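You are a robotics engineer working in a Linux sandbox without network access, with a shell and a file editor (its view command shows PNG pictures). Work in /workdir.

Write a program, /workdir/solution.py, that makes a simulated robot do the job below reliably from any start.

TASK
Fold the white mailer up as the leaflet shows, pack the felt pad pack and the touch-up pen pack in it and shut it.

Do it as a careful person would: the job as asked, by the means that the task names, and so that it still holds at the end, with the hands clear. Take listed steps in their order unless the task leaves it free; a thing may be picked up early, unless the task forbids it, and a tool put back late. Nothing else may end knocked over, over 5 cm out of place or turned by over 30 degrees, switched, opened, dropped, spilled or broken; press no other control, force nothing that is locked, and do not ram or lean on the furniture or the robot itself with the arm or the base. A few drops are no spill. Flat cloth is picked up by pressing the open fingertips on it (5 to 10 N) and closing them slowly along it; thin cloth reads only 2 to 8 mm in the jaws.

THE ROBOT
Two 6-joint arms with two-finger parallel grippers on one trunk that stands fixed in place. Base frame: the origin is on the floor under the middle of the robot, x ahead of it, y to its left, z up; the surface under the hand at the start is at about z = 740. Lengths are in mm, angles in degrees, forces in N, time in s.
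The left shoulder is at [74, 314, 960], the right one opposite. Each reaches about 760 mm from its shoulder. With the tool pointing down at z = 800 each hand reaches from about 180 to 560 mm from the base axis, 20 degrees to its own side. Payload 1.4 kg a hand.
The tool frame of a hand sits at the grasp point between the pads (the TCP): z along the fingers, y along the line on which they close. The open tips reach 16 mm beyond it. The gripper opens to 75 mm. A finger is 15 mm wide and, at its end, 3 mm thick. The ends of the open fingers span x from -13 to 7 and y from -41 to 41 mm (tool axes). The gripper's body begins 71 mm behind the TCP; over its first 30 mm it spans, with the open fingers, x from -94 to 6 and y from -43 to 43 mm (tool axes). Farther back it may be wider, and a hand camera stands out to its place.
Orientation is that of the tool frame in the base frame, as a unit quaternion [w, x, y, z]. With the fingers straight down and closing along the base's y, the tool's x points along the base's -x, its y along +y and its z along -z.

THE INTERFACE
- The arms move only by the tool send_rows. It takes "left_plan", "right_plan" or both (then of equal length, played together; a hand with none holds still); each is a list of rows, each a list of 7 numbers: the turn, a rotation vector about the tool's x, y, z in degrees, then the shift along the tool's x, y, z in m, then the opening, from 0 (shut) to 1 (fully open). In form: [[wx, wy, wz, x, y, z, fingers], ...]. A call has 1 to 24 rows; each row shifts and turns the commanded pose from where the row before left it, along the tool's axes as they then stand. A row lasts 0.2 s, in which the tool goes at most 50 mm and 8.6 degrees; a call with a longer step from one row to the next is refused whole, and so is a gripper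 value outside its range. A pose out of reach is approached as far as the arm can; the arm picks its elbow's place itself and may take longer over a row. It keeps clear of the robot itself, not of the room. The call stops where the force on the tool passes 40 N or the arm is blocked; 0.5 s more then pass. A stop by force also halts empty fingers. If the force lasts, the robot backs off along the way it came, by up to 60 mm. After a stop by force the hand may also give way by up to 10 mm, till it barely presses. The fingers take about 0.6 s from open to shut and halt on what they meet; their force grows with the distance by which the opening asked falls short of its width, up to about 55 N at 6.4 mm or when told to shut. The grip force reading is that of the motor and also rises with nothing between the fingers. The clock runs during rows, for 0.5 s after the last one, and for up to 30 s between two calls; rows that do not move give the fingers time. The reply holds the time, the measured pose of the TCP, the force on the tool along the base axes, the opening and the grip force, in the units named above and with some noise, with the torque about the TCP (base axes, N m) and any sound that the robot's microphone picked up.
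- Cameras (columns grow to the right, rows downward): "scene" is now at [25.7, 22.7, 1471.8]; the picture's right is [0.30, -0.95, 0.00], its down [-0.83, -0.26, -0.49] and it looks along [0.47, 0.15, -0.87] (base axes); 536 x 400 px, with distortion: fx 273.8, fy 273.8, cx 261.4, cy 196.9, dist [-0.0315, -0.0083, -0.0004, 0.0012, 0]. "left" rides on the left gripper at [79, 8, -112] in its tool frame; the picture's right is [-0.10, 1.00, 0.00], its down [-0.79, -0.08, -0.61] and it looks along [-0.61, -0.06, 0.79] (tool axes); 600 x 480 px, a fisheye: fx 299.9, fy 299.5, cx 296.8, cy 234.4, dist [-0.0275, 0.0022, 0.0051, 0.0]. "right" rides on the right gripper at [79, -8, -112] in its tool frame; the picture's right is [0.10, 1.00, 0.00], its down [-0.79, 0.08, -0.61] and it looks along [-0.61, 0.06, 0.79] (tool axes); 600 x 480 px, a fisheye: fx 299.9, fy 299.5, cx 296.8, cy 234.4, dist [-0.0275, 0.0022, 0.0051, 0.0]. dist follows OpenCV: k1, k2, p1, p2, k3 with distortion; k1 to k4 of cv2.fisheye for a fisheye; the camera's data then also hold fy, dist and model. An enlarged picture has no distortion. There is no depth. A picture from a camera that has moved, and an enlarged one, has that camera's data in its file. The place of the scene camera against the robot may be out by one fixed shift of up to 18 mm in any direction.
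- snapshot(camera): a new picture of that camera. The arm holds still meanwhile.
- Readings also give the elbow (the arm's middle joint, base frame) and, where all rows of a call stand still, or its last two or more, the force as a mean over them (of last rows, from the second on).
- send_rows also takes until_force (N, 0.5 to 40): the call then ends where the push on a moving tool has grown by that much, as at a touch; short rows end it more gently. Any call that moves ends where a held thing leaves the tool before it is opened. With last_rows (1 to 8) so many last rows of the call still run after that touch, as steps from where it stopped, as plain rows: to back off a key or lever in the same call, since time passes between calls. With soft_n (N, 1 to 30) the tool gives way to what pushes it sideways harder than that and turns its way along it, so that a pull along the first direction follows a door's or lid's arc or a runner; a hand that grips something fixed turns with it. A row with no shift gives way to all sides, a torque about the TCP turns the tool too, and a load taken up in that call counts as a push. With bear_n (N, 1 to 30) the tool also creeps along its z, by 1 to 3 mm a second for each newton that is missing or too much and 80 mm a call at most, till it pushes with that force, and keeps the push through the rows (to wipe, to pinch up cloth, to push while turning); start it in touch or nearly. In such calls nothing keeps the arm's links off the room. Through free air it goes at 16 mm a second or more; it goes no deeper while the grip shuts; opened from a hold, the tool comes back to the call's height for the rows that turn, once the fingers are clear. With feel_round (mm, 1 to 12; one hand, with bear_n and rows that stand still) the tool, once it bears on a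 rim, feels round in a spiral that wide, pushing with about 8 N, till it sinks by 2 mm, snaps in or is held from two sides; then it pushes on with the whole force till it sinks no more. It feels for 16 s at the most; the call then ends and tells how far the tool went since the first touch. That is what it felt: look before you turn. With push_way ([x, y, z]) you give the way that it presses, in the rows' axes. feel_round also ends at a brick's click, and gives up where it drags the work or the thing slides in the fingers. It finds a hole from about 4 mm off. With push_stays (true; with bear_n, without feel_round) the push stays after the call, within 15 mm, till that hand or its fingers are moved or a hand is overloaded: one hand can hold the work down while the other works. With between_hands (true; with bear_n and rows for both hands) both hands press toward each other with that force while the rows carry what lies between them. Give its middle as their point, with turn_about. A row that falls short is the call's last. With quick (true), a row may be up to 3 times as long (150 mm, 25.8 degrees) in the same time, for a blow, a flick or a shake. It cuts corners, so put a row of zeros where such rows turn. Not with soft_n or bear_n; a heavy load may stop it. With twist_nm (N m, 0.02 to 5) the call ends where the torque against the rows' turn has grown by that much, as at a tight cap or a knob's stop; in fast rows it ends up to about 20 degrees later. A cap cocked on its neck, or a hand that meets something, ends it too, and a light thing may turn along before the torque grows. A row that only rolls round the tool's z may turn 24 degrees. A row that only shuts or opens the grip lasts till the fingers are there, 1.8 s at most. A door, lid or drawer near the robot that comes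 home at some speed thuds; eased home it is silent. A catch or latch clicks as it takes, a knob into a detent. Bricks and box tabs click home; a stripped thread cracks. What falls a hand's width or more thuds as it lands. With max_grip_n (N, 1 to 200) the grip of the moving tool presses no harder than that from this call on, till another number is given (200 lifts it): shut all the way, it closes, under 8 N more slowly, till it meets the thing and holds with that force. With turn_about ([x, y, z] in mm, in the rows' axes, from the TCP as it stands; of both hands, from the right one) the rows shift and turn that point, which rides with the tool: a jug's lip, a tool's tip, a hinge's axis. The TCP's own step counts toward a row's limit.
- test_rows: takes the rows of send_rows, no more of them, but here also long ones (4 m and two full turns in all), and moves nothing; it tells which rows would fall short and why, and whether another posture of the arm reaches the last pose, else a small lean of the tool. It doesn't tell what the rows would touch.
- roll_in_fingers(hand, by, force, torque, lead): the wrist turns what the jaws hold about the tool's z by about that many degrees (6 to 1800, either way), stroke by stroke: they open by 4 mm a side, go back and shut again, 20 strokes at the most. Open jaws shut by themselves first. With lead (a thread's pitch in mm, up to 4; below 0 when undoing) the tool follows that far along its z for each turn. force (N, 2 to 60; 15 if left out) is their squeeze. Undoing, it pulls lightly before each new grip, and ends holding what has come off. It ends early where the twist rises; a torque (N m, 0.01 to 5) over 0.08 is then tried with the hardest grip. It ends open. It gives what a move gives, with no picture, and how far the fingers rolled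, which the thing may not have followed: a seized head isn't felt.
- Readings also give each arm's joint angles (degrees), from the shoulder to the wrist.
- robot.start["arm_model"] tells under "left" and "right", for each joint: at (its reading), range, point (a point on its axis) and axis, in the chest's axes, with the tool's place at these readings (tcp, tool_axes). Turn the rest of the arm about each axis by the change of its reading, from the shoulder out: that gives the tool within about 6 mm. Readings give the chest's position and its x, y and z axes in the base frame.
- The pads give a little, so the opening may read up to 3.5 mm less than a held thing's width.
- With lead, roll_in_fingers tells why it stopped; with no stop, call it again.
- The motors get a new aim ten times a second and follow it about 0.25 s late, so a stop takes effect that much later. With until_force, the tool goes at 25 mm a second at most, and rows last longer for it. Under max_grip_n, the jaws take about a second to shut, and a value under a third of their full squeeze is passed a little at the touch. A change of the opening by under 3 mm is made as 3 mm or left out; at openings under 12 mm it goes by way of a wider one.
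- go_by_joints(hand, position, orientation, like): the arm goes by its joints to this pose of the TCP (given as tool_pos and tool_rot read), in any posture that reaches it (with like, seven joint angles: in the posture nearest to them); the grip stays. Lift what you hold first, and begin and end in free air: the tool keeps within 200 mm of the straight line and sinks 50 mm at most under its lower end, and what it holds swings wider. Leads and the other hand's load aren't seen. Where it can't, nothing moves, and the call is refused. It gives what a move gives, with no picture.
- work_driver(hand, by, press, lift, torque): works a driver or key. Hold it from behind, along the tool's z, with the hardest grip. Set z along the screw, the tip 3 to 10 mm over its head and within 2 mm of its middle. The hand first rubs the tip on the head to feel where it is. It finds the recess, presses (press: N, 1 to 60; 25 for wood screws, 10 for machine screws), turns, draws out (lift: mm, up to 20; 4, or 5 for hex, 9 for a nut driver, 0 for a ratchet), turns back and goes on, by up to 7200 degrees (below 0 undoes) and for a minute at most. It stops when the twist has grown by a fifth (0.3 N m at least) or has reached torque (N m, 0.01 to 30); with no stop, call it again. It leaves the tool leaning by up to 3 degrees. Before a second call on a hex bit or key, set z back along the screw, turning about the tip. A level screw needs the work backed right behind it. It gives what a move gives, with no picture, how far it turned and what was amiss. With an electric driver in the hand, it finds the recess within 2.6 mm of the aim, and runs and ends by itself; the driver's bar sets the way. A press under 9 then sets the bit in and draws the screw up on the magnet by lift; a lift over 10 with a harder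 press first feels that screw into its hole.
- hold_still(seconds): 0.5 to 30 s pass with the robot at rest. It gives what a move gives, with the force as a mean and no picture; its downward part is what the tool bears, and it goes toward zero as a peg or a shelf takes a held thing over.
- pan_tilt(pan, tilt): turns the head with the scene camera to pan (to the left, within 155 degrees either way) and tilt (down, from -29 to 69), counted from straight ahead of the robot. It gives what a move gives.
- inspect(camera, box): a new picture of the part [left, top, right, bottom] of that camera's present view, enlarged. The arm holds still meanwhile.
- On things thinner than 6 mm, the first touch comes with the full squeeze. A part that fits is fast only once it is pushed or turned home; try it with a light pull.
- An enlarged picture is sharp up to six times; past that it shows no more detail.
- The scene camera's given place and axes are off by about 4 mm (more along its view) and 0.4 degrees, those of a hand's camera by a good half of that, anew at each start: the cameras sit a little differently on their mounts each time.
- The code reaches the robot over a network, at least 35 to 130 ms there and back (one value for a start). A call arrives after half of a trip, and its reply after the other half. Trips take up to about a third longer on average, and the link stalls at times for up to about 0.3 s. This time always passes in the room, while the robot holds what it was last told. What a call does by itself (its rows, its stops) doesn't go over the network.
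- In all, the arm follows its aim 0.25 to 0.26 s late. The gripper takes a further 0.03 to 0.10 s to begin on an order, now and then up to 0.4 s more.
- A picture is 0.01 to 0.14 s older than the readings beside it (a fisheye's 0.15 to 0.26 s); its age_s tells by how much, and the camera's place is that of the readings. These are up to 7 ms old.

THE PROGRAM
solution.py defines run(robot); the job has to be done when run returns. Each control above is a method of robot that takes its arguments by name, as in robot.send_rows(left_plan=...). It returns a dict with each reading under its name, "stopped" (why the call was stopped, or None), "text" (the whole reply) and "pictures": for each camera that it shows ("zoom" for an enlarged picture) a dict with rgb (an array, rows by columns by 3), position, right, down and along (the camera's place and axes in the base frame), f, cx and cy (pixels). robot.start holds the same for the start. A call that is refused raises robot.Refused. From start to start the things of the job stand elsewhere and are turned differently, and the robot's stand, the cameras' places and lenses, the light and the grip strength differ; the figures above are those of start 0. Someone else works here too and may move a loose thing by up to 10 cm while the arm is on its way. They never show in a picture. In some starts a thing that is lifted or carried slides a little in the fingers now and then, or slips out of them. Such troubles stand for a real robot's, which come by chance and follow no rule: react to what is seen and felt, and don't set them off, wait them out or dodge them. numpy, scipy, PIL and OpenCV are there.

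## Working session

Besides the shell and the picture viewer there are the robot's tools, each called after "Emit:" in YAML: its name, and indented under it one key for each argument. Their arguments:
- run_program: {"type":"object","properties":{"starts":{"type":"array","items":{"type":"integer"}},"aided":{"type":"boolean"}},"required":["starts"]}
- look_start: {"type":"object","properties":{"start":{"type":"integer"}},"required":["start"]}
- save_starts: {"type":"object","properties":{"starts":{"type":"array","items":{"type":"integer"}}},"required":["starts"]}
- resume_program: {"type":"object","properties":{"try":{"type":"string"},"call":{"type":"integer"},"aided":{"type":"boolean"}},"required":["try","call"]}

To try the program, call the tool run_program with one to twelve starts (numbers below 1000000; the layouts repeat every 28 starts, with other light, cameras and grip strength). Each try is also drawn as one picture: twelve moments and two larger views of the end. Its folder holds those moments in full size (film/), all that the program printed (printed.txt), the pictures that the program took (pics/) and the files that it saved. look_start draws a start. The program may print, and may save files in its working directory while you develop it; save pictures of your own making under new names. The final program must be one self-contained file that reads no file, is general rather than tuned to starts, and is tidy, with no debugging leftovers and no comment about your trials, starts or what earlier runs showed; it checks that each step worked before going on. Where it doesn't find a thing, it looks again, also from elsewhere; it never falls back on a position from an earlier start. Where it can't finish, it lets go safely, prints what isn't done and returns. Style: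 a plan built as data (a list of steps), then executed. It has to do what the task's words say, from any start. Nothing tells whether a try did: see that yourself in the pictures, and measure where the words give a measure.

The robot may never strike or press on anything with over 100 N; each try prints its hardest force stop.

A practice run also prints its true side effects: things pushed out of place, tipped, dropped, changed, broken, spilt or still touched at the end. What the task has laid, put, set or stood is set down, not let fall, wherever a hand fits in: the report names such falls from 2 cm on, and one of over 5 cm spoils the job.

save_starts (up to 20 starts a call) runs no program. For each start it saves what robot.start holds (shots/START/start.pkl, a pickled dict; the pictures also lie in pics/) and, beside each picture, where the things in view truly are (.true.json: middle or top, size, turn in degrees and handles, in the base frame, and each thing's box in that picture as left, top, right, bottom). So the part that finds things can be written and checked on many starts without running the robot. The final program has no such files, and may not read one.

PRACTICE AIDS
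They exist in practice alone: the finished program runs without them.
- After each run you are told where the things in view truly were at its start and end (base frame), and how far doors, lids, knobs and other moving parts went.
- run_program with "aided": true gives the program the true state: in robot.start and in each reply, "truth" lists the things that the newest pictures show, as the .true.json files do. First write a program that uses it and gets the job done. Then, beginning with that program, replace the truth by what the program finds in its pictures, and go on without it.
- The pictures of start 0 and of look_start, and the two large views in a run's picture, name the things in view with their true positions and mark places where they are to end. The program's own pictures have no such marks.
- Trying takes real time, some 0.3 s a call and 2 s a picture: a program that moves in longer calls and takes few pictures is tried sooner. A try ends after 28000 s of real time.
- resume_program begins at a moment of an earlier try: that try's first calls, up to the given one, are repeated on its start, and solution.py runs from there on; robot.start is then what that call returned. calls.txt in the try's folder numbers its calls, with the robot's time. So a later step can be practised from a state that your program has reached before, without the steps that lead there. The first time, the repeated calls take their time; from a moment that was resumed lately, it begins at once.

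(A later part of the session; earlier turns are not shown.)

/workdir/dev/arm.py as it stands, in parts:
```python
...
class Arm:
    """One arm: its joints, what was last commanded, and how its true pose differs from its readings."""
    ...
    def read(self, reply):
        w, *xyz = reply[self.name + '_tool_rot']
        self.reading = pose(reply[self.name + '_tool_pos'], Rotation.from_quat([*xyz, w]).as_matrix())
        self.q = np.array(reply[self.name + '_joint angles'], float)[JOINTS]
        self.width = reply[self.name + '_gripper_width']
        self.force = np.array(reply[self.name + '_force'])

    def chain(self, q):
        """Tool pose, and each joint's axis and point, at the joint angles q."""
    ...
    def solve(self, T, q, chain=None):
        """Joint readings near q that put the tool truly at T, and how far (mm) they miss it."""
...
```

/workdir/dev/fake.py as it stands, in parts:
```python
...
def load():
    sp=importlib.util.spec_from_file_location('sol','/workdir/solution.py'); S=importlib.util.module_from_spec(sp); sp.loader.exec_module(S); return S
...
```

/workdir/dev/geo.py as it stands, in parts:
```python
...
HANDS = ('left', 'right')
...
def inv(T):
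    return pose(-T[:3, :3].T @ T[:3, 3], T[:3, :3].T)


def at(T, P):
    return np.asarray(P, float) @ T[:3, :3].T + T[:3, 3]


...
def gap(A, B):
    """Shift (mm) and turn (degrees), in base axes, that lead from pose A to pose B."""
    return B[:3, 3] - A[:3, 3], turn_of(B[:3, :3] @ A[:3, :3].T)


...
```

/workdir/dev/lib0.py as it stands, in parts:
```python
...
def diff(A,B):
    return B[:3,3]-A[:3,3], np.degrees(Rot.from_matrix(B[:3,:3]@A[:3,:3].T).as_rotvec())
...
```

```bash
cd /workdir/dev; cat geo.py arm.py
```

```text
import itertools
import numpy as np
import cv2
from scipy.ndimage import map_coordinates
from scipy.optimize import least_squares
from scipy.spatial.transform import Rotation

HANDS = ('left', 'right')
DOWN = np.diag([-1., 1., -1.])


# ---------------------------------------------------------------- geometry
def rot(axis, deg):
    axis = np.asarray(axis, float)
    return turn(axis / np.linalg.norm(axis) * deg)


def turn(vec):
    """Rotation matrix of a rotation vector in degrees."""
    return cv2.Rodrigues(np.radians(np.asarray(vec, float)))[0]


def turn_of(R):
    return np.degrees(Rotation.from_matrix(R).as_rotvec())


def pose(p=(0, 0, 0), R=None):
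    T = np.eye(4)
    T[:3, 3] = p
    if R is not None:
        T[:3, :3] = R
    return T


def inv(T):
    return pose(-T[:3, :3].T @ T[:3, 3], T[:3, :3].T)


def at(T, P):
    return np.asarray(P, float) @ T[:3, :3].T + T[:3, 3]


def hinge(point, axis, deg):
    R = rot(axis, deg)
    return pose(point - R @ point, R)


def unit(v):
    v = np.asarray(v, float)
    return v / (np.linalg.norm(v, axis=-1, keepdims=True) + 1e-12)


def wrap(deg):
    return (deg + 180) % 360 - 180


def gap(A, B):
    """Shift (mm) and turn (degrees), in base axes, that lead from pose A to pose B."""
    return B[:3, 3] - A[:3, 3], turn_of(B[:3, :3] @ A[:3, :3].T)


def blend(A, B, t):
    d, w = gap(A, B)
    return pose(A[:3, 3] + d * t, turn(w * t) @ A[:3, :3])


def nudge(T, v):
    """Pose T shifted by v[:3] and turned about its own origin by v[3:], in base axes."""
    return pose(T[:3, 3] + v[:3], turn(v[3:]) @ T[:3, :3])


def tool(azimuth, dip, roll=0):
    """Fingers pointing along an azimuth, dipped below level; at roll 0 the camera is underneath."""
    return rot([0, 0, 1], azimuth) @ rot([0, 1, 0], dip - 90) @ DOWN @ rot([0, 0, 1], roll)


# ---------------------------------------------------------------- the mailer
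# Its frame lies in the middle of the floor panel: x to the right, y toward the lid, z up.
CARD = 3.0


def mailer_panels():
    """name: (parent, point on the crease, crease axis, outline of the flat panel)"""
    def both(half):
        return half + [(-x, y) for x, y in half[::-1]]
    ear = [(89.5, 54.5), (133, 54.5), (136.6, 58), (136.6, 91.5), (111.5, 106), (89.5, 107.2)]
    wing = [(81, 112), (90, 113.3), (98, 116.5), (107, 122.8), (118, 135), (130.3, 153.5), (130.3, 184.5),
            (81, 202)]
    panels = {
        'floor': (None, (0, 0), (1, 0), both([(93, -51.5), (93, 51.5)])),
        'front': ('floor', (0, -51.5), (-1, 0), both([(0, -98.4), (5.5, -99.9), (9.5, -103.9), (11, -109.4),
                                                      (90.1, -109.4), (90.1, -51.5)])),
        'back': ('floor', (0, 51.5), (1, 0), both([(90.1, 51.5), (90.1, 109.5)])),
        'lid': ('back', (0, 109.5), (1, 0), both([(82.4, 109.5), (82.4, 208.4)])),
        'tuck': ('lid', (0, 208.4), (1, 0), both([(77.1, 208.4), (77.1, 238), (75.5, 246), (71, 253.5),
                                                  (63.5, 258.2), (55, 259.8)])),
    }
    for tag, s in (('L', -1), ('R', 1)):
        for name, parent, x, outline in (
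                ('front_ear', 'front', 89.5, [(x, -y) for x, y in ear]),
                ('back_ear', 'back', 89.5, ear),
                ('wing', 'lid', 81, wing),
                ('outer', 'floor', 93, [(93, -53), (151, -53), (151, 53), (93, 53)]),
                ('top', 'outer' + tag, 151, [(151, -49), (158, -48.7), (158, 48.7), (151, 49)]),
                ('inner', 'top' + tag, 158, [(158, -48.7), (212.9, -46), (212.9, -9.5), (215.7, -8), (215.7, 8),
                                             (212.9, 9.5), (212.9, 46), (158, 48.7)])):
            panels[name + tag] = (parent, (s * x, 0), (0, -s), [(s * u, v) for u, v in outline])
    out = {}
    for name, (parent, point, axis, outline) in panels.items():
        outline = np.array(outline, float)
        if cv2.contourArea(outline.astype('f4'), True) < 0:
            outline = outline[::-1]
        out[name] = (parent, np.array([*point, 0.]), np.array([*axis, 0.]), outline)
    return out


PANELS = mailer_panels()
CREASES = [name for name in PANELS if name != 'floor']


def panel_poses(T, folds):
    """Pose of each panel's flat coordinates, for the floor's pose T and the folds in degrees."""
    poses = {'floor': T}
    for name in CREASES:
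        parent, point, axis, _ = PANELS[name]
        poses[name] = poses[parent] @ hinge(point, axis, folds.get(name, 0))
    return poses


def edge_samples(step=4.0):
    """Points along the cut edges: (panel, place in the flat blank, outward normal)."""
    samples = []
    loops = [(name, p[3]) for name, p in PANELS.items()]
    loops += [('floor', np.array([(x - 2.2, -10.8), (x - 2.2, 10.8), (x + 2.2, 10.8), (x + 2.2, -10.8)]))
              for x in (-86.2, 86.2)]
    for k, (name, loop) in enumerate(loops):
        for a, b in zip(loop, np.roll(loop, -1, 0)):
            length = np.linalg.norm(b - a)
            if length < 4:
                continue
            normal = np.array([b[1] - a[1], a[0] - b[0]]) / length
            n = max(1, round(length / step))
            for t in (np.arange(n) + .5) / n:
                p = a + (b - a) * t
                joined = k < len(PANELS) and any(
                    cv2.pointPolygonTest(other[3].astype('f4'), tuple(p + normal * .7), False) >= 0
                    for other in PANELS.values())
                if not joined:
                    samples.append((list(PANELS).index(name), (*p, 0), (*normal, 0)))
    return [np.array(column) for column in zip(*samples)]


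EDGE_PANEL, EDGE_POINT, EDGE_NORMAL = edge_samples()


# ---------------------------------------------------------------- cameras
def camera_pose(pic):
    return pose(pic['position'], Rotation.from_matrix(np.c_[pic['right'], pic['down'], pic['along']]).as_matrix())


def project(pic, C, P):
    """Pixels of base points P in a picture whose camera stands at pose C."""
    x, y, z = np.moveaxis(at(inv(C), P), -1, 0)
    if pic.get('model') == 'fisheye':
        r = np.hypot(x, y) + 1e-9
        t = np.arctan2(r, z)
        k = pic['dist']
        g = t * (1 + k[0] * t ** 2 + k[1] * t ** 4 + k[2] * t ** 6 + k[3] * t ** 8) / r
        x, y = x * g, y * g
    else:
        z = np.maximum(z, 1)
        x, y = x / z, y / z
        if 'dist' in pic:
            k1, k2, p1, p2, k3 = pic['dist']
            r2 = np.minimum(x * x + y * y, 2.5)
            g = 1 + k1 * r2 + k2 * r2 ** 2 + k3 * r2 ** 3
            x, y = x * g + 2 * p1 * x * y + p2 * (r2 + 2 * x * x), y * g + p1 * (r2 + 2 * y * y) + 2 * p2 * x * y
    return np.stack([x * pic['f'] + pic['cx'], y * pic.get('fy', pic['f']) + pic['cy']], -1)


def rays(pic, C, uv):
    """Unit directions, in base axes, of the pixels uv."""
    uv = np.asarray(uv, float).reshape(-1, 1, 2)
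    K = np.array([[pic['f'], 0, pic['cx']], [0, pic.get('fy', pic['f']), pic['cy']], [0, 0, 1]])
    undo = cv2.fisheye.undistortPoints if pic.get('model') == 'fisheye' else cv2.undistortPoints
    xy = undo(uv, K, np.array(pic.get('dist', [0.] * 5), float))[:, 0]
    return unit(np.c_[xy, np.ones(len(xy))]) @ C[:3, :3].T


def on_level(pic, C, uv, z):
    d = rays(pic, C, uv)
    return C[:3, 3] + d * ((z - C[2, 3]) / d[:, 2:])


def sample(image, uv):
    return map_coordinates(image, [uv[..., 1], uv[..., 0]], order=1, mode='nearest')


# ---------------------------------------------------------------- the arms
JOINTS = [0, 1, 3, 4, 5, 6]
TIP = 16.0
OPENING = 75.0


class Trouble(Exception):
    """A step did not work."""


class Arm:
    """One arm: its joints, what was last commanded, and how its true pose differs from its readings."""
    # Joint offsets, sag per N m, and the shift of the arm's foot: expected values and spreads.
    USUAL = np.array([0, 0, 0, 0, 0, 0, .08, .5, 1, 0, 0, 0])
    SPREAD = np.array([1.5, 2.5, 3, 4, 3, 3, .1, .3, .7, 9, 9, 7])

    def __init__(self, name, start):
        model = start['arm_model'][name]
        self.name, self.side = name, 1 if name == 'left' else -1
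        self.chest = pose(start['chest position'])
        self.zero, self.range, self.points, self.axes = (
            np.array(model[key], float)[JOINTS] for key in ('at', 'range', 'point', 'axis'))
        self.axes = unit(self.axes)
        self.home = pose(model['tcp'], Rotation.from_matrix(np.array(model['tool_axes']).T).as_matrix())
        self.errors = self.USUAL.copy()
        self.sightings = []
        self.read(start)
        self.mount = inv(self.reading) @ camera_pose(start['pictures'][name])
        self.command, self.command_q = self.reading, self.q
        self.grip = self.width

    def read(self, reply):
        w, *xyz = reply[self.name + '_tool_rot']
        self.reading = pose(reply[self.name + '_tool_pos'], Rotation.from_quat([*xyz, w]).as_matrix())
        self.q = np.array(reply[self.name + '_joint angles'], float)[JOINTS]
        self.width = reply[self.name + '_gripper_width']
        self.force = np.array(reply[self.name + '_force'])

    def chain(self, q):
        """Tool pose, and each joint's axis and point, at the joint angles q."""
        T, axes, points = self.chest, [], []
        for angle, point, axis in zip(q - self.zero, self.points, self.axes):
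            axes.append(T[:3, :3] @ axis)
            points.append(at(T, point))
            T = T @ hinge(point, axis, angle)
        return T @ self.home, np.array(axes), np.array(points)

    def true_chain(self, q, errors=None):
        errors = self.errors if errors is None else errors
        T, axes, points = self.chain(q)
        centres = np.r_[(points[1:4] + points[2:5]) / 2, points[5:], [at(T, [-44, 0, -85])]]
        weights = np.array([11.8, 8.8, 4.4, 3.9, 6.9])
        q = q + errors[:6]
        for j in (1, 2, 3):
            lever = weights[j - 1:] @ (centres[j - 1:] - points[j]) / 1000
            q[j] += errors[5 + j] * (lever[0] * axes[j, 1] - lever[1] * axes[j, 0])
        T, axes, points = self.chain(q)
        return pose(errors[9:]) @ T, axes, points + errors[9:]

    def truly(self, q, reading, errors=None):
        return self.true_chain(q, errors)[0] @ inv(self.chain(q)[0]) @ reading

    @property
    def now(self):
        return self.truly(self.q, self.reading)

    @property
    def goal(self):
        return self.truly(self.command_q, self.command)

    def solve(self, T, q, chain=None):
        """Joint readings near q that put the tool truly at T, and how far (mm) they miss it."""
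        q = q.copy()
        for _ in range(25):
            here, axes, points = (chain or self.true_chain)(q)
            d, w = gap(here, T)
            miss = np.r_[d, w * 2]
            if np.linalg.norm(miss) < .03:
                break
            J = np.r_[np.radians(np.cross(axes, here[:3, 3] - points)).T, axes.T * 2]
            step = np.linalg.solve(J.T @ J + .02 * np.eye(6), J.T @ miss)
            q = np.clip(q + step * min(1, 20 / np.abs(step).max()), self.range[:, 0] + 1, self.range[:, 1] - 1)
        return q, np.linalg.norm(miss)

    def learn(self, camera, weight=1.0):
        """Take in where the hand's camera truly stood at the present readings."""
        self.sightings.append((self.q, self.reading, camera @ inv(self.mount), weight))

        def misfit(x):
            rows = [(x - self.USUAL) / self.SPREAD]
            for q, reading, seen, w in self.sightings:
                d, t = gap(self.truly(q, reading, x), seen)
                rows.append(np.r_[d / .9, t / .3] * w)
            return np.concatenate(rows)
        self.errors = least_squares(misfit, self.errors, x_scale=self.SPREAD, loss='soft_l1', f_scale=2,
                                    max_nfev=6).x


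class Rig:
    """Both arms, moved along waypoints given as true poses."""

    def __init__(self, robot):
        self.robot = robot
        self.arms = {name: Arm(name, robot.start) for name in HANDS}
        self.left, self.right = self.arms['left'], self.arms['right']
        self.reply = robot.start

    def call(self, control, **arguments):
        self.reply = getattr(self.robot, control)(**arguments)
        if 'left_tool_pos' in self.reply:
            for arm in self.arms.values():
                arm.read(self.reply)
        return self.reply

    def move(self, paths, speed=20.0, spin=6.0, rest=0, **options):
        """paths: for each moving arm a list of waypoints, each a pose, an opening in mm, both, or None."""
        state = {arm: (arm.goal, arm.grip) for arm in paths}
        track = {arm: [] for arm in paths}
        for k in range(max(map(len, paths.values()))):
            ends, n = {}, 1
            for arm, path in paths.items():
                T, grip = state[arm]
                item = path[k] if k < len(path) else None
                for part in item if isinstance(item, tuple) else (item,):
                    if isinstance(part, np.ndarray):
                        T = part
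                    elif part is not None:
                        grip = part
                ends[arm] = T, grip
                d, w = gap(state[arm][0], T)
                n = max(n, np.linalg.norm(d) / speed, np.linalg.norm(w) / spin, abs(grip - state[arm][1]) / 25)
            n = int(np.ceil(n - 1e-3))
            for arm in paths:
                (A, a), (B, b) = state[arm], ends[arm]
                track[arm] += [(blend(A, B, i / n), a + (b - a) * i / n) for i in range(1, n + 1)]
            state = ends
        plans = {}
        for arm, steps in track.items():
            q, plans[arm] = arm.command_q, []
            for T, grip in steps + steps[-1:] * rest:
                q, miss = arm.solve(T, q)
                if miss > 4:
                    raise Trouble(f'the {arm.name} arm does not reach {T[:3, 3].round()} (joints {q.round()})')
                plans[arm].append((q, grip))
        return self.play(plans, **options)

    def play(self, plans, **options):
        """Send lists of (joint readings, opening), one row each. Tells why it stopped, if it did."""
        for first in range(0, max(map(len, plans.values())), 24):
            rows = {}
            for arm, plan in plans.items():
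                rows[arm.name + '_plan'] = []
                for arm.command_q, arm.grip in plan[first:first + 24]:
                    T = arm.chain(arm.command_q)[0]
                    step, arm.command = inv(arm.command) @ T, T
                    row = [*turn_of(step[:3, :3]), *step[:3, 3] / 1000, np.clip(arm.grip / OPENING, 0, 1)]
                    rows[arm.name + '_plan'].append([float(v) for v in row])
            stopped = self.call('send_rows', **rows, **options)['stopped']
            if stopped:
                for arm in plans:
                    arm.command, arm.command_q = arm.reading, arm.q
                return stopped
        return None
```

```bash
cd /workdir/dev; cat flat.py dbg.py mk.sh fake.py
```

```text
def fit_flat(pic, place, spread, reaches=(40, 25, 14, 8, 4, 3, 3)):
    """Fit the flat blank's outline. place(x) gives the camera's and the blank's pose."""
    blue = cv2.GaussianBlur(pic['rgb'][:, :, 2].astype('f4'), (0, 0), .7)
    dark = cv2.dilate(cv2.erode((pic['rgb'].max(2) < 85).astype('u1'), np.ones((7, 7))), np.ones((15, 15)))
    dark = dark.astype('f4')
    P, x = EDGE_POINT + [0, 0, CARD / 2], np.zeros(len(spread))
    for reach in reaches:
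        C, T = place(x)
        uv = project(pic, C, at(T, P))
        n = unit(project(pic, C, at(T, P + np.cross([0, 0, 1], EDGE_NORMAL))) - uv)[:, ::-1] * [1, -1]
        n *= np.sign(((project(pic, C, at(T, P + EDGE_NORMAL)) - uv) * n).sum(1))[:, None]
        s = np.arange(-reach - 1, reach + 1.1, .5)
        profile = sample(blue, uv[:, None] + n[:, None] * s[:, None])
        drop, s = (profile[:, :-4] - profile[:, 4:]) * (profile[:, :-4] > 110), s[2:-2]
        k = np.clip(np.argmax(drop * np.exp(-.5 * (s / reach) ** 2), 1), 1, len(s) - 2)
        a, b, c = (drop[np.arange(len(k)), k + i] for i in (-1, 0, 1))
        found = uv + n * (s[k] + .5 * np.clip(.5 * (a - c) / (a - 2 * b + c - 1e-6), -1, 1))[:, None]
        ok = (b > 20) & (uv > 4).all(1) & (uv < np.array(blue.shape[::-1]) - 4).all(1)
        ok &= (sample(dark, found) < .1) & (sample(dark, uv) < .1)

        def misfit(x):
            C, T = place(x)
            return np.r_[((project(pic, C, at(T, P[ok])) - found[ok]) * n[ok]).sum(1), x / spread * .3]
        fit = least_squares(misfit, x, loss='cauchy', f_scale=max(.4, reach / 6), max_nfev=8)
        x = fit.x
    good = (np.abs(fit.fun[:ok.sum()]) < 1).sum()
    return *place(x), good, good / max(ok.sum(), 1)


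def finger_tips(pic, mount):
    """Pixels of the two open fingertips in a hand camera's picture, or None where they do not stand out."""
    found = []
    s = np.arange(-16, 16.01, .25)
    X, Y = np.meshgrid(s, s)
    for uv in project(pic, mount, TIP_MARKS):
        patch = sample(pic['rgb'].max(2).astype('f4'), np.stack([X, Y], -1) + uv)
        low, high = np.percentile(patch, (6, 65))
        labels = cv2.connectedComponents((patch < (low + high) / 2).astype('u1'))[1]
        finger = labels == np.bincount(labels[-1][labels[-1] > 0], minlength=2).argmax()
        end = finger & (Y < Y[finger].min() + 3)
        if high - low < 60 or not 12 < end.sum() / 16 < 22:
            return None
        found.append(uv + [X[end].mean(), Y[end].mean()])
    return np.array(found)


TIP_MARKS = np.array([[5.2, -39.4, 14.3], [5.2, 39.4, 14.3]])


def fit_mount(pics, mount):
    """The hand camera's pose in the tool frame, from where it sees the fingertips."""
    tips = [t for t in (finger_tips(pic, mount) for pic in pics) if t is not None]
    if not tips:
        return mount
    tips, spread = np.median(tips, 0), np.array([2, 2, 2, .25, .25, .25])
    fit = least_squares(lambda x: np.r_[(project(pics[0], nudge(mount, x), TIP_MARKS) - tips).ravel() / .3,
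                                        x / spread], np.zeros(6))
    return nudge(mount, fit.x)


import pickle, time
np.set_printoptions(precision=1, suppress=True, linewidth=170)
def truth(r):
    return {t['name'].replace('white mailer ',''):t for t in r.get('truth',[])}
def true_box(r):
    th=truth(r); m=th['white mailer']
    nm={'front wall':(0,-51.5),'back wall':(0,51.5),'left outer wall':(-93,0),'right outer wall':(93,0)}
    A=[(v,th[k]['pivot'][:2]) for k,v in nm.items() if k in th]+[((0,0),m['centre'][:2])]
    x=least_squares(lambda x:np.r_[np.ravel([at(pose([x[0],x[1],0],rot([0,0,1],x[2])),[*a,0])[:2]-b for a,b in A]),x[2]-m['yaw']],[*m['centre'][:2],m['yaw']]).x
    return pose([*x[:2],741.4],rot([0,0,1],x[2]))
def zoom(rig,P,half):
    cam=rig.scene; u,v=project(cam,camera_pose(cam),np.array(P,float))
    return rig.call('inspect',camera='scene',box=[int(max(0,u-half)),int(max(0,v-half*.74)),int(min(536,u+half)),int(min(400,v+half*.74))])['pictures']['zoom']
def angles(r):
    th=truth(r); m=th.get('white mailer',{})
    return f"{m.get('centre')} yaw {m.get('yaw')} tilt {m.get('tilt')} "+' '.join(f"{''.join(w[0] for w in k.split())}={t['now']:.0f}" for k,t in sorted(th.items()) if 'now' in t)
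def show(rig,tag='',arms=None):
    for a in arms or rig.arms.values():
        d,w=gap(a.goal,a.now); print(tag,a.name[0],'tip',at(a.now,[0,0,TIP]),'err',d,w,'F',a.force,'w',a.width)
def calibrate(rig,B):
    L,R=rig.left,rig.right
    rig.move({a:[pose([250,a.side*420,950],DOWN)] for a in(L,R)},speed=45,spin=8)
    rig.call('pan_tilt',pan=0,tilt=60); rig.scene=rig.call('snapshot',camera='scene')['pictures']['scene']
    c=B[:3,3]; pics={L:[],R:[]}
    for k,(dx,dy,dz,az,dip,roll) in enumerate([(-70,130,130,50,80,0),(-20,110,90,85,55,0),(-30,100,80,80,50,70),(-70,110,80,20,55,0),(-50,110,80,50,55,-60)]):
        rig.move({a:[pose(c+[dx,a.side*dy,dz],tool(-a.side*az,dip,-a.side*roll))] for a in(L,R)},speed=40,spin=8,rest=2)
        for a in(L,R):
            pic=rig.call('snapshot',camera=a.name)['pictures'][a.name]; pics[a].append(pic)
            if k==0: a.mount=fit_mount([pic],a.mount)
            N=a.now; C,_,n,fr=fit_flat(pic,lambda x:(nudge(N,x)@a.mount,B),np.array([8,8,8,4,4,4.]),*([(8,4,3,3)] if k>1 else []))
            if fr>.8: a.learn(C)
            print('cal',a.name[0],n,round(fr,2),*gap(N,C@inv(a.mount)))
def tip(P,R,o=(0,0,TIP)): return pose(np.array(P)-R@np.array(o,float),R)
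def brief(r,*names):
    th=truth(r); return ' '.join(f"{''.join(w[0] for w in k.split())}={t['now']:.0f}" for k,t in sorted(th.items()) if 'now' in t and (abs(t['now'])>.4 or k in names))
#!/bin/bash
cd /workdir/dev; cat geo.py arm.py flat.py dbg.py "$@" > ../solution.py; python3 -m py_compile ../solution.py
import pickle,sys,importlib.util,numpy as np
def load():
    sp=importlib.util.spec_from_file_location('sol','/workdir/solution.py'); S=importlib.util.module_from_spec(sp); sp.loader.exec_module(S); return S
class Fake:
    class Refused(Exception): pass
    def __init__(s,S,n):
        import json
        s.S=S; s.start=pickle.load(open(f'/workdir/shots/{n}/start.pkl','rb'))
        s.start['truth']=json.load(open(f'/workdir/shots/{n}/pics/000_scene.true.json'))['things']
        s.arms={h:S.Arm(h,s.start) for h in S.HANDS}; s.r=dict(s.start); s.log=[]
    def send_rows(s,**kw):
        S=s.S; r=dict(s.r)
        n=max(len(kw.get(h+'_plan',[])) for h in S.HANDS)
        for i in range(n):
            for h,a in s.arms.items():
                if h+'_plan' not in kw: continue
                row=np.array(kw[h+'_plan'][i]); assert np.linalg.norm(row[:3])<=8.6 and np.linalg.norm(row[3:6])<=.05,row
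                a.command=a.command@S.pose(row[3:6]*1000,S.turn(row[:3])); a.q,miss=a.solve(a.command,a.q,a.chain); a.width=row[6]*75
            s.log.append({h:(a.true_chain(a.q)[0],a.q.copy(),a.width) for h,a in s.arms.items()})
        for h,a in s.arms.items():
            x,y,z,w=S.Rotation.from_matrix(a.command[:3,:3]).as_quat()
            r[h+'_tool_pos']=list(a.command[:3,3]); r[h+'_tool_rot']=[w,x,y,z]; r[h+'_joint angles']=list(np.insert(a.q,2,0)); r[h+'_gripper_width']=a.width
        r['time']+=n*.2+.5; s.r=r; return r
    def inspect(s,**kw): return {**s.r,'pictures':{'zoom':s.start['pictures']['scene']}}
    def __getattr__(s,k): return lambda **kw: s.r
if __name__=='__main__':
    S=load(); F=Fake(S,int(sys.argv[1]))
    def cal(rig,B):
        rig.scene=F.start['pictures']['scene']; rig.move({a:[S.pose(B[:3,3]+[-50,a.side*110,80],S.tool(-a.side*50,55,0))] for a in rig.arms.values()})
    S.calibrate=cal; S.show=lambda *a,**k:None; S.angles=lambda r:''
    if len(sys.argv)<3: S.print=lambda *a,**k:None
    S.run(F); print('dry ok',F.r['time'])
```

```bash
cd /workdir/dev; cat e7.py; cat cal3.py; cat e5.py; ls ../shots/0 ../shots/0/pics ../runs/012_start6
```

```text
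def run(robot):
    rig=Rig(robot); L,R=rig.left,rig.right; B=true_box(robot.start); c=B[:3,3]
    rig.move({a:[pose([250,a.side*420,950],DOWN)] for a in(L,R)},speed=45,spin=8)
    rng=np.random.default_rng(2); log=[]; con=[]
    for a in (L,R):
        rig.move({a:[pose(c+[-70,a.side*130,130],tool(-a.side*50,75,0))]},speed=45,spin=8,rest=2)
        for k in range(36):
            while True:
                az=rng.uniform(-20,120); dip=rng.uniform(35,90); roll=rng.uniform(-100,100)+45-az
                T=pose(c+[rng.uniform(-130,60),a.side*rng.uniform(-60,200),rng.uniform(50,130)],tool(-a.side*az,dip,a.side*roll))
                if at(T,[79,0,-112])[2]<830: continue
                try:
                    rig.move({a:[T]},speed=45,spin=8,rest=2); break
                except Trouble: pass
            pic=rig.call('snapshot',camera=a.name)['pictures'][a.name]
            if k==0: a.mount=fit_mount([pic],a.mount)
            N=a.now; C,_,n,fr=fit_flat(pic,lambda x:(nudge(N,x)@a.mount,B),np.array([8,8,8,4,4,4.]))
            if fr>.8 and n>150 and k<8: a.learn(C)
            log.append((a.name,a.q,a.reading,C@inv(a.mount),n,fr,a.command_q,a.force,camera_pose(pic),finger_tips(pic,a.mount)))
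        rig.move({a:[pose(c+[-70,a.side*130,130],tool(-a.side*50,75,0))]},speed=45,spin=8,rest=2)
        for P,az,dip,roll in (([0,0],60,60,0),([-30,120],90,40,-90),([-60,50],10,50,80)):
            Rt=tool(-a.side*az,dip,a.side*roll); P=c+[P[0],a.side*P[1],0]
            rig.move({a:[(tip(P+[0,0,70],Rt),0),tip(P+[0,0,15],Rt)]},speed=45,spin=8)
            for d in ([0,0,6],[0,0,3],[0,0,0],[0,0,-2],[0,0,-3],[3,0,-3],[-3,0,-3],[0,3,-3],[0,-3,-3],[0,0,-3]):
                rig.move({a:[tip(P+d,Rt)]},speed=3,rest=3); con.append((a.name,a.q,a.command_q,a.force,rig.reply[a.name+'_moment'],rig.reply['stopped']))
            rig.move({a:[(tip(P+[0,0,70],Rt),75)]},speed=45,spin=8)
        rig.move({a:[pose(c+[-70,a.side*130,130],tool(-a.side*50,75,0)),pose([250,a.side*420,950],DOWN)]},speed=45,spin=8)
    st={k:v for k,v in robot.start.items()}
    pickle.dump((st,log,con),open('log.pkl','wb'))
from cal2 import *
for run in ['005_start6','005_start12']:
  am,out=pickle.load(open(f'/tmp/{run}.pkl','rb'))
  for h in HANDS:
    m=am[h]; D=[(np.array(o[1][h+'_joint angles'])[J],o[2],o[3]) for o in out if o[0]==h]
    Q=np.array([d[0] for d in D]); dirs=np.sign(np.diff(Q,axis=0,prepend=Q[:1]))
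    tq=np.array([torque(m,q) for q,_,_ in D]); Qr=np.radians(Q-Q.mean(0))
    feats={'none':[], 'dir':[dirs],'lin':[Qr],'lin+tq':[Qr,tq],'quad':[Qr,Qr**2],'s2':[np.sin(2*Qr),np.cos(2*Qr)],'s3':[np.sin(3*Qr),np.cos(3*Qr)],'s4':[np.sin(4*Qr),np.cos(4*Qr)],'quad+tq':[Qr,Qr**2,tq],'quad+tq+dir':[Qr,Qr**2,tq,dirs],'cub+tq':[Qr,Qr**2,Qr**3,tq]}
    A0=[];b=[];Js=[]
    for q,M,Tt in D:
        T,ax,pt=fk(m,q); Jm=np.r_[np.cross(ax,T[:3,3]-pt).T*np.pi/180,ax.T*3]; Js.append(Jm)
        H=np.zeros((6,6)); H[:3,:3]=T[:3,:3]; H[3:,3:]=T[:3,:3]*3
        d,w=gap(M,Tt); b.append(np.r_[d,w*3]); A0.append(np.c_[Jm,H,np.eye(6)*[1,1,1,0,0,0]])
    b=np.ravel(b); print(run,h)
    for k,F in feats.items():
        A=np.vstack([np.hstack([A0[i]]+[Js[i]*f[i] for f in F]) for i in range(len(D))])
        pr=np.r_[[.1]*6,[.2]*3,[1.4]*3,[.3]*6,[.2]*(6*len(F))]
        x=np.linalg.solve(A.T@A+np.diag(pr**2),A.T@b); e=(A@x-b).reshape(-1,6)/[1,1,1,3,3,3]
        print('  %-12s'%k,e.std(0), x if k in('quad+tq+dir',) else '')
def run(robot):
    rig=Rig(robot); L,R=rig.left,rig.right; B=true_box(robot.start); t0=time.time()
    calibrate(rig,B)
    Rb=B[:3,:3]; yaw=np.degrees(np.arctan2(Rb[1,1],Rb[0,1]))
    def look(tag):
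        zoom(rig,at(B,[0,-30,20]),55); print(tag,brief(rig.reply),truth(rig.reply)['white mailer']['centre'])
    RR=tool(yaw+75,50,0)
    rig.move({R:[(tip(at(B,[-10,80,30]),RR,(6,0,16)),0),tip(at(B,[-10,80,-10]),RR,(6,0,16))]},rest=2)
    look('x')
    RL=tool(yaw,45,90); o=(0,38*np.sign(-RL[2,1]),16); h=1.7
    X=-40
    def arc(a,r,off=0):
        a=np.radians(a); return at(B,[X,-51.5-r*np.cos(a)-off*np.sin(a),r*np.sin(a)-off*np.cos(a)])
    rig.move({L:[(tip(at(B,[X,-120,90]),RL,o),75),tip(at(B,[X,-118,8]),RL,o)]},rest=0)
    rig.move({L:[tip(at(B,[X,-116,-3.5]),RL,o)]},speed=4,rest=1); z0=at(inv(B)@L.now,o)[2]+.5; print('table',at(inv(B)@L.now,o),L.force)
    rig.move({L:[tip(at(B,[X,-116,z0]),RL,o),tip(at(B,[X,-101,z0]),RL,o)]},speed=3,rest=1); 
    print(at(inv(B)@L.now,o),L.force)
    for a in (5,10,20,30,45,60):
        rig.move({L:[tip(arc(a,49),RL,o)]},speed=3); print('   ',a,at(inv(B)@L.now,o),L.force,brief(rig.reply))
    look('60')
    rig.move({L:[tip(at(B,[X,-130,45]),RL,o)]},speed=6,rest=2); look('off')
    rig.call('hold_still',seconds=5); print(brief(rig.reply))
    if truth(rig.reply)['front wall']['now']<5: return
    RL=tool(yaw,45,90); o=(0,0,16)
    for top in (75,90,105,120,140,160):
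        now=truth(rig.reply)['front wall']['now']
        a0=max(now-25,20)
        rig.move({L:[(tip(arc(a0,70,6),RL,o),0),tip(arc(a0,45,6),RL,o)]},speed=10)
        rig.move({L:[tip(arc(a,45,4),RL,o) for a in np.arange(a0,top+1,5)]},speed=5,rest=2); look(f'top {top} {L.force}')
        now=truth(rig.reply)['front wall']['now']
        rig.move({L:[tip(arc(a,45,4),RL,o) for a in np.arange(top,max(top-65,19),-5)]},speed=5,rest=2); look('  off')
        rig.call('hold_still',seconds=8); print('  later',brief(rig.reply))
../runs/012_start6:
calls.txt
film
film.png
log.pkl
pics
printed.txt
solution.py

../shots/0:
pics
start.pkl

../shots/0/pics:
000_left.json
000_left.png
000_left.true.json
000_right.json
000_right.png
000_right.true.json
000_scene.json
000_scene.png
000_scene.true.json
```

View /workdir/start0/pics/000_scene.png

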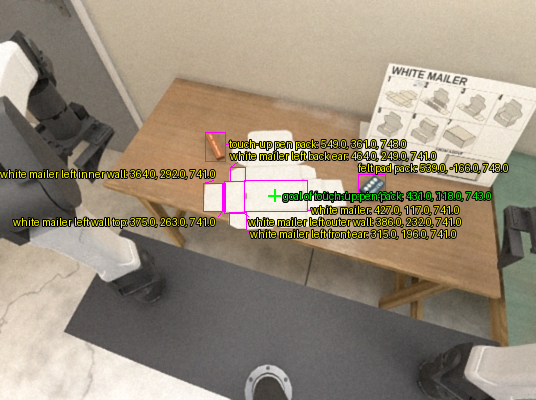

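```bash
cd /workdir/dev; cat cal2.py | head -60; cat util.py
```

```text
from geo import *
import pickle,sys
from scipy.optimize import least_squares
np.set_printoptions(precision=2,suppress=True,linewidth=170)
J=[0,1,3,4,5,6]
def fk(m,q):
    T=pose([0,0,960]); ax=[];pt=[];Ts=[]
    for j,a in zip(J,q):
        ax.append(T[:3,:3]@m['axis'][j]); pt.append(at(T,m['point'][j]))
        T=T@hinge(np.array(m['point'][j]),m['axis'][j],a-m['at'][j]); Ts.append(T)
    return T@pose(m['tcp'],Rotation.from_matrix(np.array(m['tool_axes']).T).as_matrix()),np.array(ax),np.array(pt)
def torque(m,q):
    T,ax,pt=fk(m,q)
    ms=[(1,1.2,(pt[1]+pt[2])/2),(2,.9,(pt[2]+pt[3])/2),(3,.45,(pt[3]+pt[4])/2),(4,.4,pt[5]),(5,.7,at(T,[-44,0,-85]))]
    return np.array([sum(np.cross(c-pt[j],[0,0,-9.81*w])@ax[j] for k,w,c in ms if k>=j) for j in range(6)])/1000
if __name__=='__main__':
 for run in ['005_start6','005_start12']:
  am,out=pickle.load(open(f'/tmp/{run}.pkl','rb'))
  for h in HANDS:
    m=am[h]; D=[(np.array(o[1][h+'_joint angles'])[J],o[2],o[3]) for o in out if o[0]==h and o[5]>.9]
    e=np.array([np.r_[gap(fk(m,q)[0],M)] for q,M,Tt in D]); print(run,h,'fk-vs-read',e.mean(0),e.std(0))
    tq=np.array([torque(m,q) for q,_,_ in D]); 
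    for mode in range(4):
        def res(x):
            r=[]
            for (q,M,Tt),t in zip(D,tq):
                dq=x[:6].copy()
                if mode in(1,3): dq[1:]+=x[12:17]*t[1:]
                if mode>=2: dq[1:]+=x[17:22]*np.tanh(t[1:]/.1)
                P=fk(m,q+dq)[0]@inv(fk(m,q)[0])@M@nudge(np.eye(4),x[6:12]); d,w=gap(P,Tt); r+=[*d,*(w*3)]
            return np.r_[r,x[:6]/10,x[6:9]/5,x[9:12]/.7,x[12:]/5]
        r=least_squares(res,np.zeros(22)); e=r.fun[:len(D)*6].reshape(-1,6)/[1,1,1,3,3,3]
        print(mode,'rms',e.std(0),'off',r.x[:6],'he',r.x[6:12],'\n      comp',r.x[12:17],'back',r.x[17:])
 print(tq.std(0),tq.mean(0))
import numpy as np, cv2, json
def load(f):
    c=json.load(open(f[:-4]+'.json')); c={k:(np.array(v) if isinstance(v,list) else v) for k,v in c.items()}
    c['rgb']=cv2.imread(f)[:,:,::-1].copy(); return c
def proj(c,P):
    P=np.asarray(P,float)-c['position']; z=P@c['along']; x=P@c['right']/z; y=P@c['down']/z
    if c.get('model')=='fisheye':
        X=P@c['right'];Y=P@c['down'];r=np.hypot(X,Y)+1e-9; t=np.arctan2(r,z); k=c['dist']
        td=t*(1+k[0]*t**2+k[1]*t**4+k[2]*t**6+k[3]*t**8); x=X/r*td; y=Y/r*td
    elif c.get('model')=='radial':
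        k1,k2,p1,p2,k3=c['dist']; r2=x*x+y*y; g=1+k1*r2+k2*r2**2+k3*r2**3
        x,y=x*g+2*p1*x*y+p2*(r2+2*x*x),y*g+p1*(r2+2*y*y)+2*p2*x*y
    return np.stack([x*c['f']+c['cx'],y*c.get('fy',c['f'])+c['cy']],-1)
def rect(c,o,ex,ey,xr,yr,s):
    X,Y=np.meshgrid(np.arange(xr[0]*s,xr[1]*s)/s,np.arange(yr[1]*s,yr[0]*s,-1)/s)
    uv=proj(c,np.array(o)+X[...,None]*ex+Y[...,None]*ey).astype(np.float32)
    return cv2.remap(c['rgb'],uv[...,0],uv[...,1],cv2.INTER_CUBIC)
def grid(im,xr,yr,s,step=10):
    im=im.copy(); ov=im.copy()
    for x in range(int(np.ceil(xr[0]/step))*step,xr[1],step):
        u=int((x-xr[0])*s); cv2.line(ov,(u,0),(u,im.shape[0]),(255,0,0) if x%50==0 else (0,120,255),1)
        if x%(2*step)==0: cv2.putText(im,str(x),(u+1,10),0,.35,(255,255,0),1);cv2.putText(ov,str(x),(u+1,10),0,.35,(255,255,0),1)
    for y in range(int(np.ceil(yr[0]/step))*step,yr[1],step):
        v=int((yr[1]-y)*s); cv2.line(ov,(0,v),(im.shape[1],v),(255,0,0) if y%50==0 else (0,120,255),1)
        if y%(2*step)==0: cv2.putText(im,str(y),(0,v-1),0,.35,(255,255,0),1);cv2.putText(ov,str(y),(0,v-1),0,.35,(255,255,0),1)
    return cv2.addWeighted(im,.65,ov,.35,0)
def save(im,f='/tmp/m.png'): cv2.imwrite(f,im[:,:,::-1])
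```

```bash
cd /workdir/dev; cat > cal4.py <<'E'
import sys; sys.path.insert(0,'/workdir/dev')
exec(open('/workdir/dev/geo.py').read()); exec(open('/workdir/dev/arm.py').read())
import pickle
np.set_printoptions(precision=2,suppress=True,linewidth=190)
def torque(a,q):
    T,ax,pt=a.chain(q)
    ms=[(1,1.2,(pt[1]+pt[2])/2),(2,.9,(pt[2]+pt[3])/2),(3,.45,(pt[3]+pt[4])/2),(4,.4,pt[5]),(5,.7,at(T,[-44,0,-85]))]
    return np.array([sum(np.cross(c-pt[j],[0,0,-9.81*w])@ax[j] for k,w,c in ms if k>=j) for j in range(6)])/1000
def data(run,h):
    st,log,con=pickle.load(open(f'/workdir/runs/{run}/log.pkl','rb'))
    a=Arm(h,st); L=[l for l in log if l[0]==h]
    Q=np.array([l[1] for l in L]); dirs=np.sign(np.diff(Q,axis=0,prepend=Q[:1]))
    lag=np.array([l[6]-l[1] for l in L])
    ok=np.array([l[5]>.8 and l[4]>100 for l in L])
    return a,[l for l,o in zip(L,ok) if o],Q[ok],dirs[ok],lag[ok],[c for c in con if c[0]==h]
if __name__=='__main__':
  for run in ['012_start6','012_start12']:
    for h in HANDS:
        a,L,Q,dirs,lag,con=data(run,h); print(run,h,len(L),'qstd',Q.std(0),'lag',lag.mean(0),lag.std(0))
        tq=np.array([torque(a,q) for q in Q]); Qr=np.radians(Q-Q.mean(0))
        feats={'none':[], 'tq':[tq],'tq+dir':[tq,dirs],'tq+lag':[tq,lag],'tq+lin':[tq,Qr],'tq+lin+dir':[tq,Qr,dirs],'tq+s1+dir':[tq,np.sin(Qr),np.cos(Qr),dirs],'tq+s2+dir':[tq,np.sin(2*Qr),np.cos(2*Qr),dirs],'tq+s3+dir':[tq,np.sin(3*Qr),np.cos(3*Qr),dirs],'tq+sg':[tq,np.tanh(tq/.1)],'tq+sg+lin':[tq,np.tanh(tq/.1),Qr],'all':[tq,np.tanh(tq/.1),Qr,Qr**2,dirs]}
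        A0=[];b=[];Js=[]
        for l in L:
            q,M,Tt=l[1:4]
            T,ax,pt=a.chain(q); Jm=np.r_[np.cross(ax,T[:3,3]-pt).T*np.pi/180,ax.T*3]; Js.append(Jm)
            H=np.zeros((6,6)); H[:3,:3]=T[:3,:3]; H[3:,3:]=T[:3,:3]*3
            d,w=gap(M,Tt); b.append(np.r_[d,w*3]); A0.append(np.c_[Jm,H,np.eye(6)*[1,1,1,0,0,0]])
        b=np.ravel(b)
        for k,F in feats.items():
            A=np.vstack([np.hstack([A0[i]]+[Js[i]*f[i] for f in F]) for i in range(len(L))])
            pr=np.r_[[.1]*6,[.3]*3,[2]*3,[.1]*6,[.2]*(6*len(F))]
            G=np.linalg.inv(A.T@A+np.diag(pr**2)); x=G@A.T@b; e=(A@x-b).reshape(-1,6)
            loo=np.array([np.linalg.solve(np.eye(6)-A[6*i:6*i+6]@G@A[6*i:6*i+6].T,e[i]) for i in range(len(L))])/[1,1,1,3,3,3]
            print('  %-12s'%k,loo.std(0), ('\n'+str(x.reshape(-1,6))) if k in('tq+lin+dir',) else '')
E
python3 cal4.py
```

```text
012_start6 left 35 qstd [13.18 16.17 28.3  26.55 23.21 55.4 ] lag [-0.14 -0.   -0.28  0.32 -0.06 -0.02] [0.08 0.4  0.83 0.49 0.24 0.26]
  none         [3.48 3.84 4.9  0.62 0.66 0.19] 
  tq           [3.43 3.63 5.17 0.67 0.68 0.19] 
  tq+dir       [3.74 3.58 5.28 0.68 0.72 0.17] 
  tq+lag       [4.14 4.41 5.88 0.8  0.9  0.21] 
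  tq+lin       [3.35 3.54 5.05 0.59 0.68 0.26] 
  tq+lin+dir   [3.52 3.6  5.1  0.6  0.73 0.28] 
[[ -0.37 -12.55   1.46  -1.03  -1.12  -4.01]
 [ -0.71   0.63  -2.81  -0.09   0.15  -0.  ]
 [ -8.95  -1.89 -10.85   0.     0.     0.  ]
 [  0.     1.11  -0.06  -2.57  -1.62   0.16]
 [ -0.57  -6.66  -1.12  -3.69  -1.3    0.02]
 [ -0.08  -0.27   0.02  -0.13  -0.05  -0.13]]
  tq+s1+dir    [3.95 3.6  5.01 0.61 0.79 0.24] 
  tq+s2+dir    [4.02 3.59 5.12 0.63 0.81 0.19] 
  tq+s3+dir    [3.85 3.71 5.25 0.68 0.77 0.2 ] 
  tq+sg        [3.49 3.63 5.18 0.67 0.68 0.19] 
  tq+sg+lin    [3.43 3.53 5.02 0.59 0.7  0.26] 
  all          [3.93 3.71 5.08 0.64 0.83 0.28] 
012_start6 right 36 qstd [14.01 12.95 24.05 24.18 19.88 59.44] lag [ 0.09  0.12 -0.17  0.16 -0.06 -0.05] [0.11 0.25 0.31 0.33 0.2  0.29]
  none         [0.67 1.1  1.47 0.18 0.17 0.2 ] 
  tq           [0.63 0.81 1.39 0.19 0.14 0.19] 
  tq+dir       [0.66 0.81 1.44 0.2  0.15 0.2 ] 
  tq+lag       [0.65 0.85 1.23 0.2  0.17 0.2 ] 
  tq+lin       [0.75 0.68 1.4  0.19 0.13 0.21] 
  tq+lin+dir   [0.77 0.71 1.45 0.2  0.14 0.21] 
[[ -0.32  -0.68   0.35   1.13  -2.24   0.4 ]
 [ -0.84   0.49   0.61  -0.02  -0.29  -0.01]
 [  1.22 -10.66  -2.66   0.     0.     0.  ]
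 [  0.     0.05   0.05  -0.11  -0.1   -0.01]
 [ -0.02   0.02  -0.37  -0.56  -0.35   0.02]
 [ -0.02  -0.02  -0.05  -0.03   0.01   0.03]]
  tq+s1+dir    [0.8  0.76 1.5  0.2  0.16 0.22] 
  tq+s2+dir    [0.8  0.77 1.54 0.21 0.17 0.22] 
  tq+s3+dir    [0.76 0.81 1.55 0.22 0.16 0.22] 
  tq+sg        [0.61 0.81 1.4  0.19 0.15 0.19] 
  tq+sg+lin    [0.73 0.67 1.41 0.19 0.14 0.21] 
  all          [0.78 0.76 1.49 0.19 0.16 0.23] 
012_start12 left 35 qstd [16.35 14.67 22.81 23.46 23.31 54.69] lag [-0.05  0.21 -0.12 -0.03  0.03  0.01] [0.12 0.25 0.28 0.3  0.19 0.23]
  none         [0.96 1.23 0.92 0.21 0.18 0.15] 
  tq           [0.61 0.95 0.85 0.23 0.17 0.14] 
  tq+dir       [0.54 0.86 0.82 0.22 0.16 0.17] 
  tq+lag       [0.63 0.98 0.91 0.23 0.16 0.16] 
  tq+lin       [0.67 0.81 0.85 0.23 0.14 0.17] 
  tq+lin+dir   [0.6  0.75 0.85 0.23 0.15 0.17] 
[[-0.09 -1.07  0.42 -0.8   1.01 -4.27]
 [-0.39 -1.26  1.52 -0.87 -0.04  0.03]
 [-1.18 -6.3  -2.33  0.    0.    0.  ]
 [ 0.    0.06  0.05  0.11  0.21 -0.01]
 [-0.03 -0.07 -0.41 -0.33 -0.14 -0.03]
 [-0.05 -0.04 -0.   -0.05  0.08  0.02]]
  tq+s1+dir    [0.7  0.77 0.82 0.22 0.17 0.18] 
  tq+s2+dir    [0.68 0.83 0.82 0.23 0.18 0.17] 
  tq+s3+dir    [0.63 0.9  0.83 0.23 0.17 0.18] 
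  tq+sg        [0.64 0.95 0.85 0.23 0.15 0.15] 
  tq+sg+lin    [0.69 0.77 0.86 0.23 0.11 0.17] 
  all          [0.63 0.76 0.87 0.23 0.13 0.18] 
012_start12 right 33 qstd [13.48 16.06 30.91 27.17 20.8  55.75] lag [ 0.02 -0.    0.03  0.3  -0.06  0.02] [0.16 0.26 0.41 1.46 0.18 0.25]
  none         [4.06 4.07 4.58 0.73 0.77 0.15] 
  tq           [3.86 3.87 5.03 0.79 0.86 0.14] 
  tq+dir       [3.89 3.88 5.13 0.8  0.88 0.16] 
  tq+lag       [4.45 4.4  4.82 0.87 0.96 0.12] 
  tq+lin       [3.76 3.99 5.   0.82 0.78 0.15] 
  tq+lin+dir   [3.8  3.97 4.96 0.82 0.78 0.17] 
[[-0.15  9.49 -0.31  1.31 -0.7   0.  ]
 [-0.07  0.73  1.82  0.03 -0.12 -0.01]
 [14.01 -7.53  1.63  0.    0.    0.  ]
 [ 0.   -0.91 -0.15  5.6  -1.98 -0.01]
 [-0.3   7.51  0.35  5.02 -1.12  0.01]
 [-0.03 -0.15  0.01 -0.14 -0.03  0.  ]]
  tq+s1+dir    [3.88 4.11 4.81 0.81 0.82 0.29] 
  tq+s2+dir    [3.92 4.08 4.82 0.79 0.8  0.32] 
  tq+s3+dir    [3.97 4.01 4.83 0.8  0.84 0.28] 
  tq+sg        [3.88 3.84 5.06 0.78 0.85 0.14] 
  tq+sg+lin    [3.83 3.98 4.92 0.82 0.8  0.16] 
  all          [3.94 4.14 4.69 0.84 0.82 0.24] 
```

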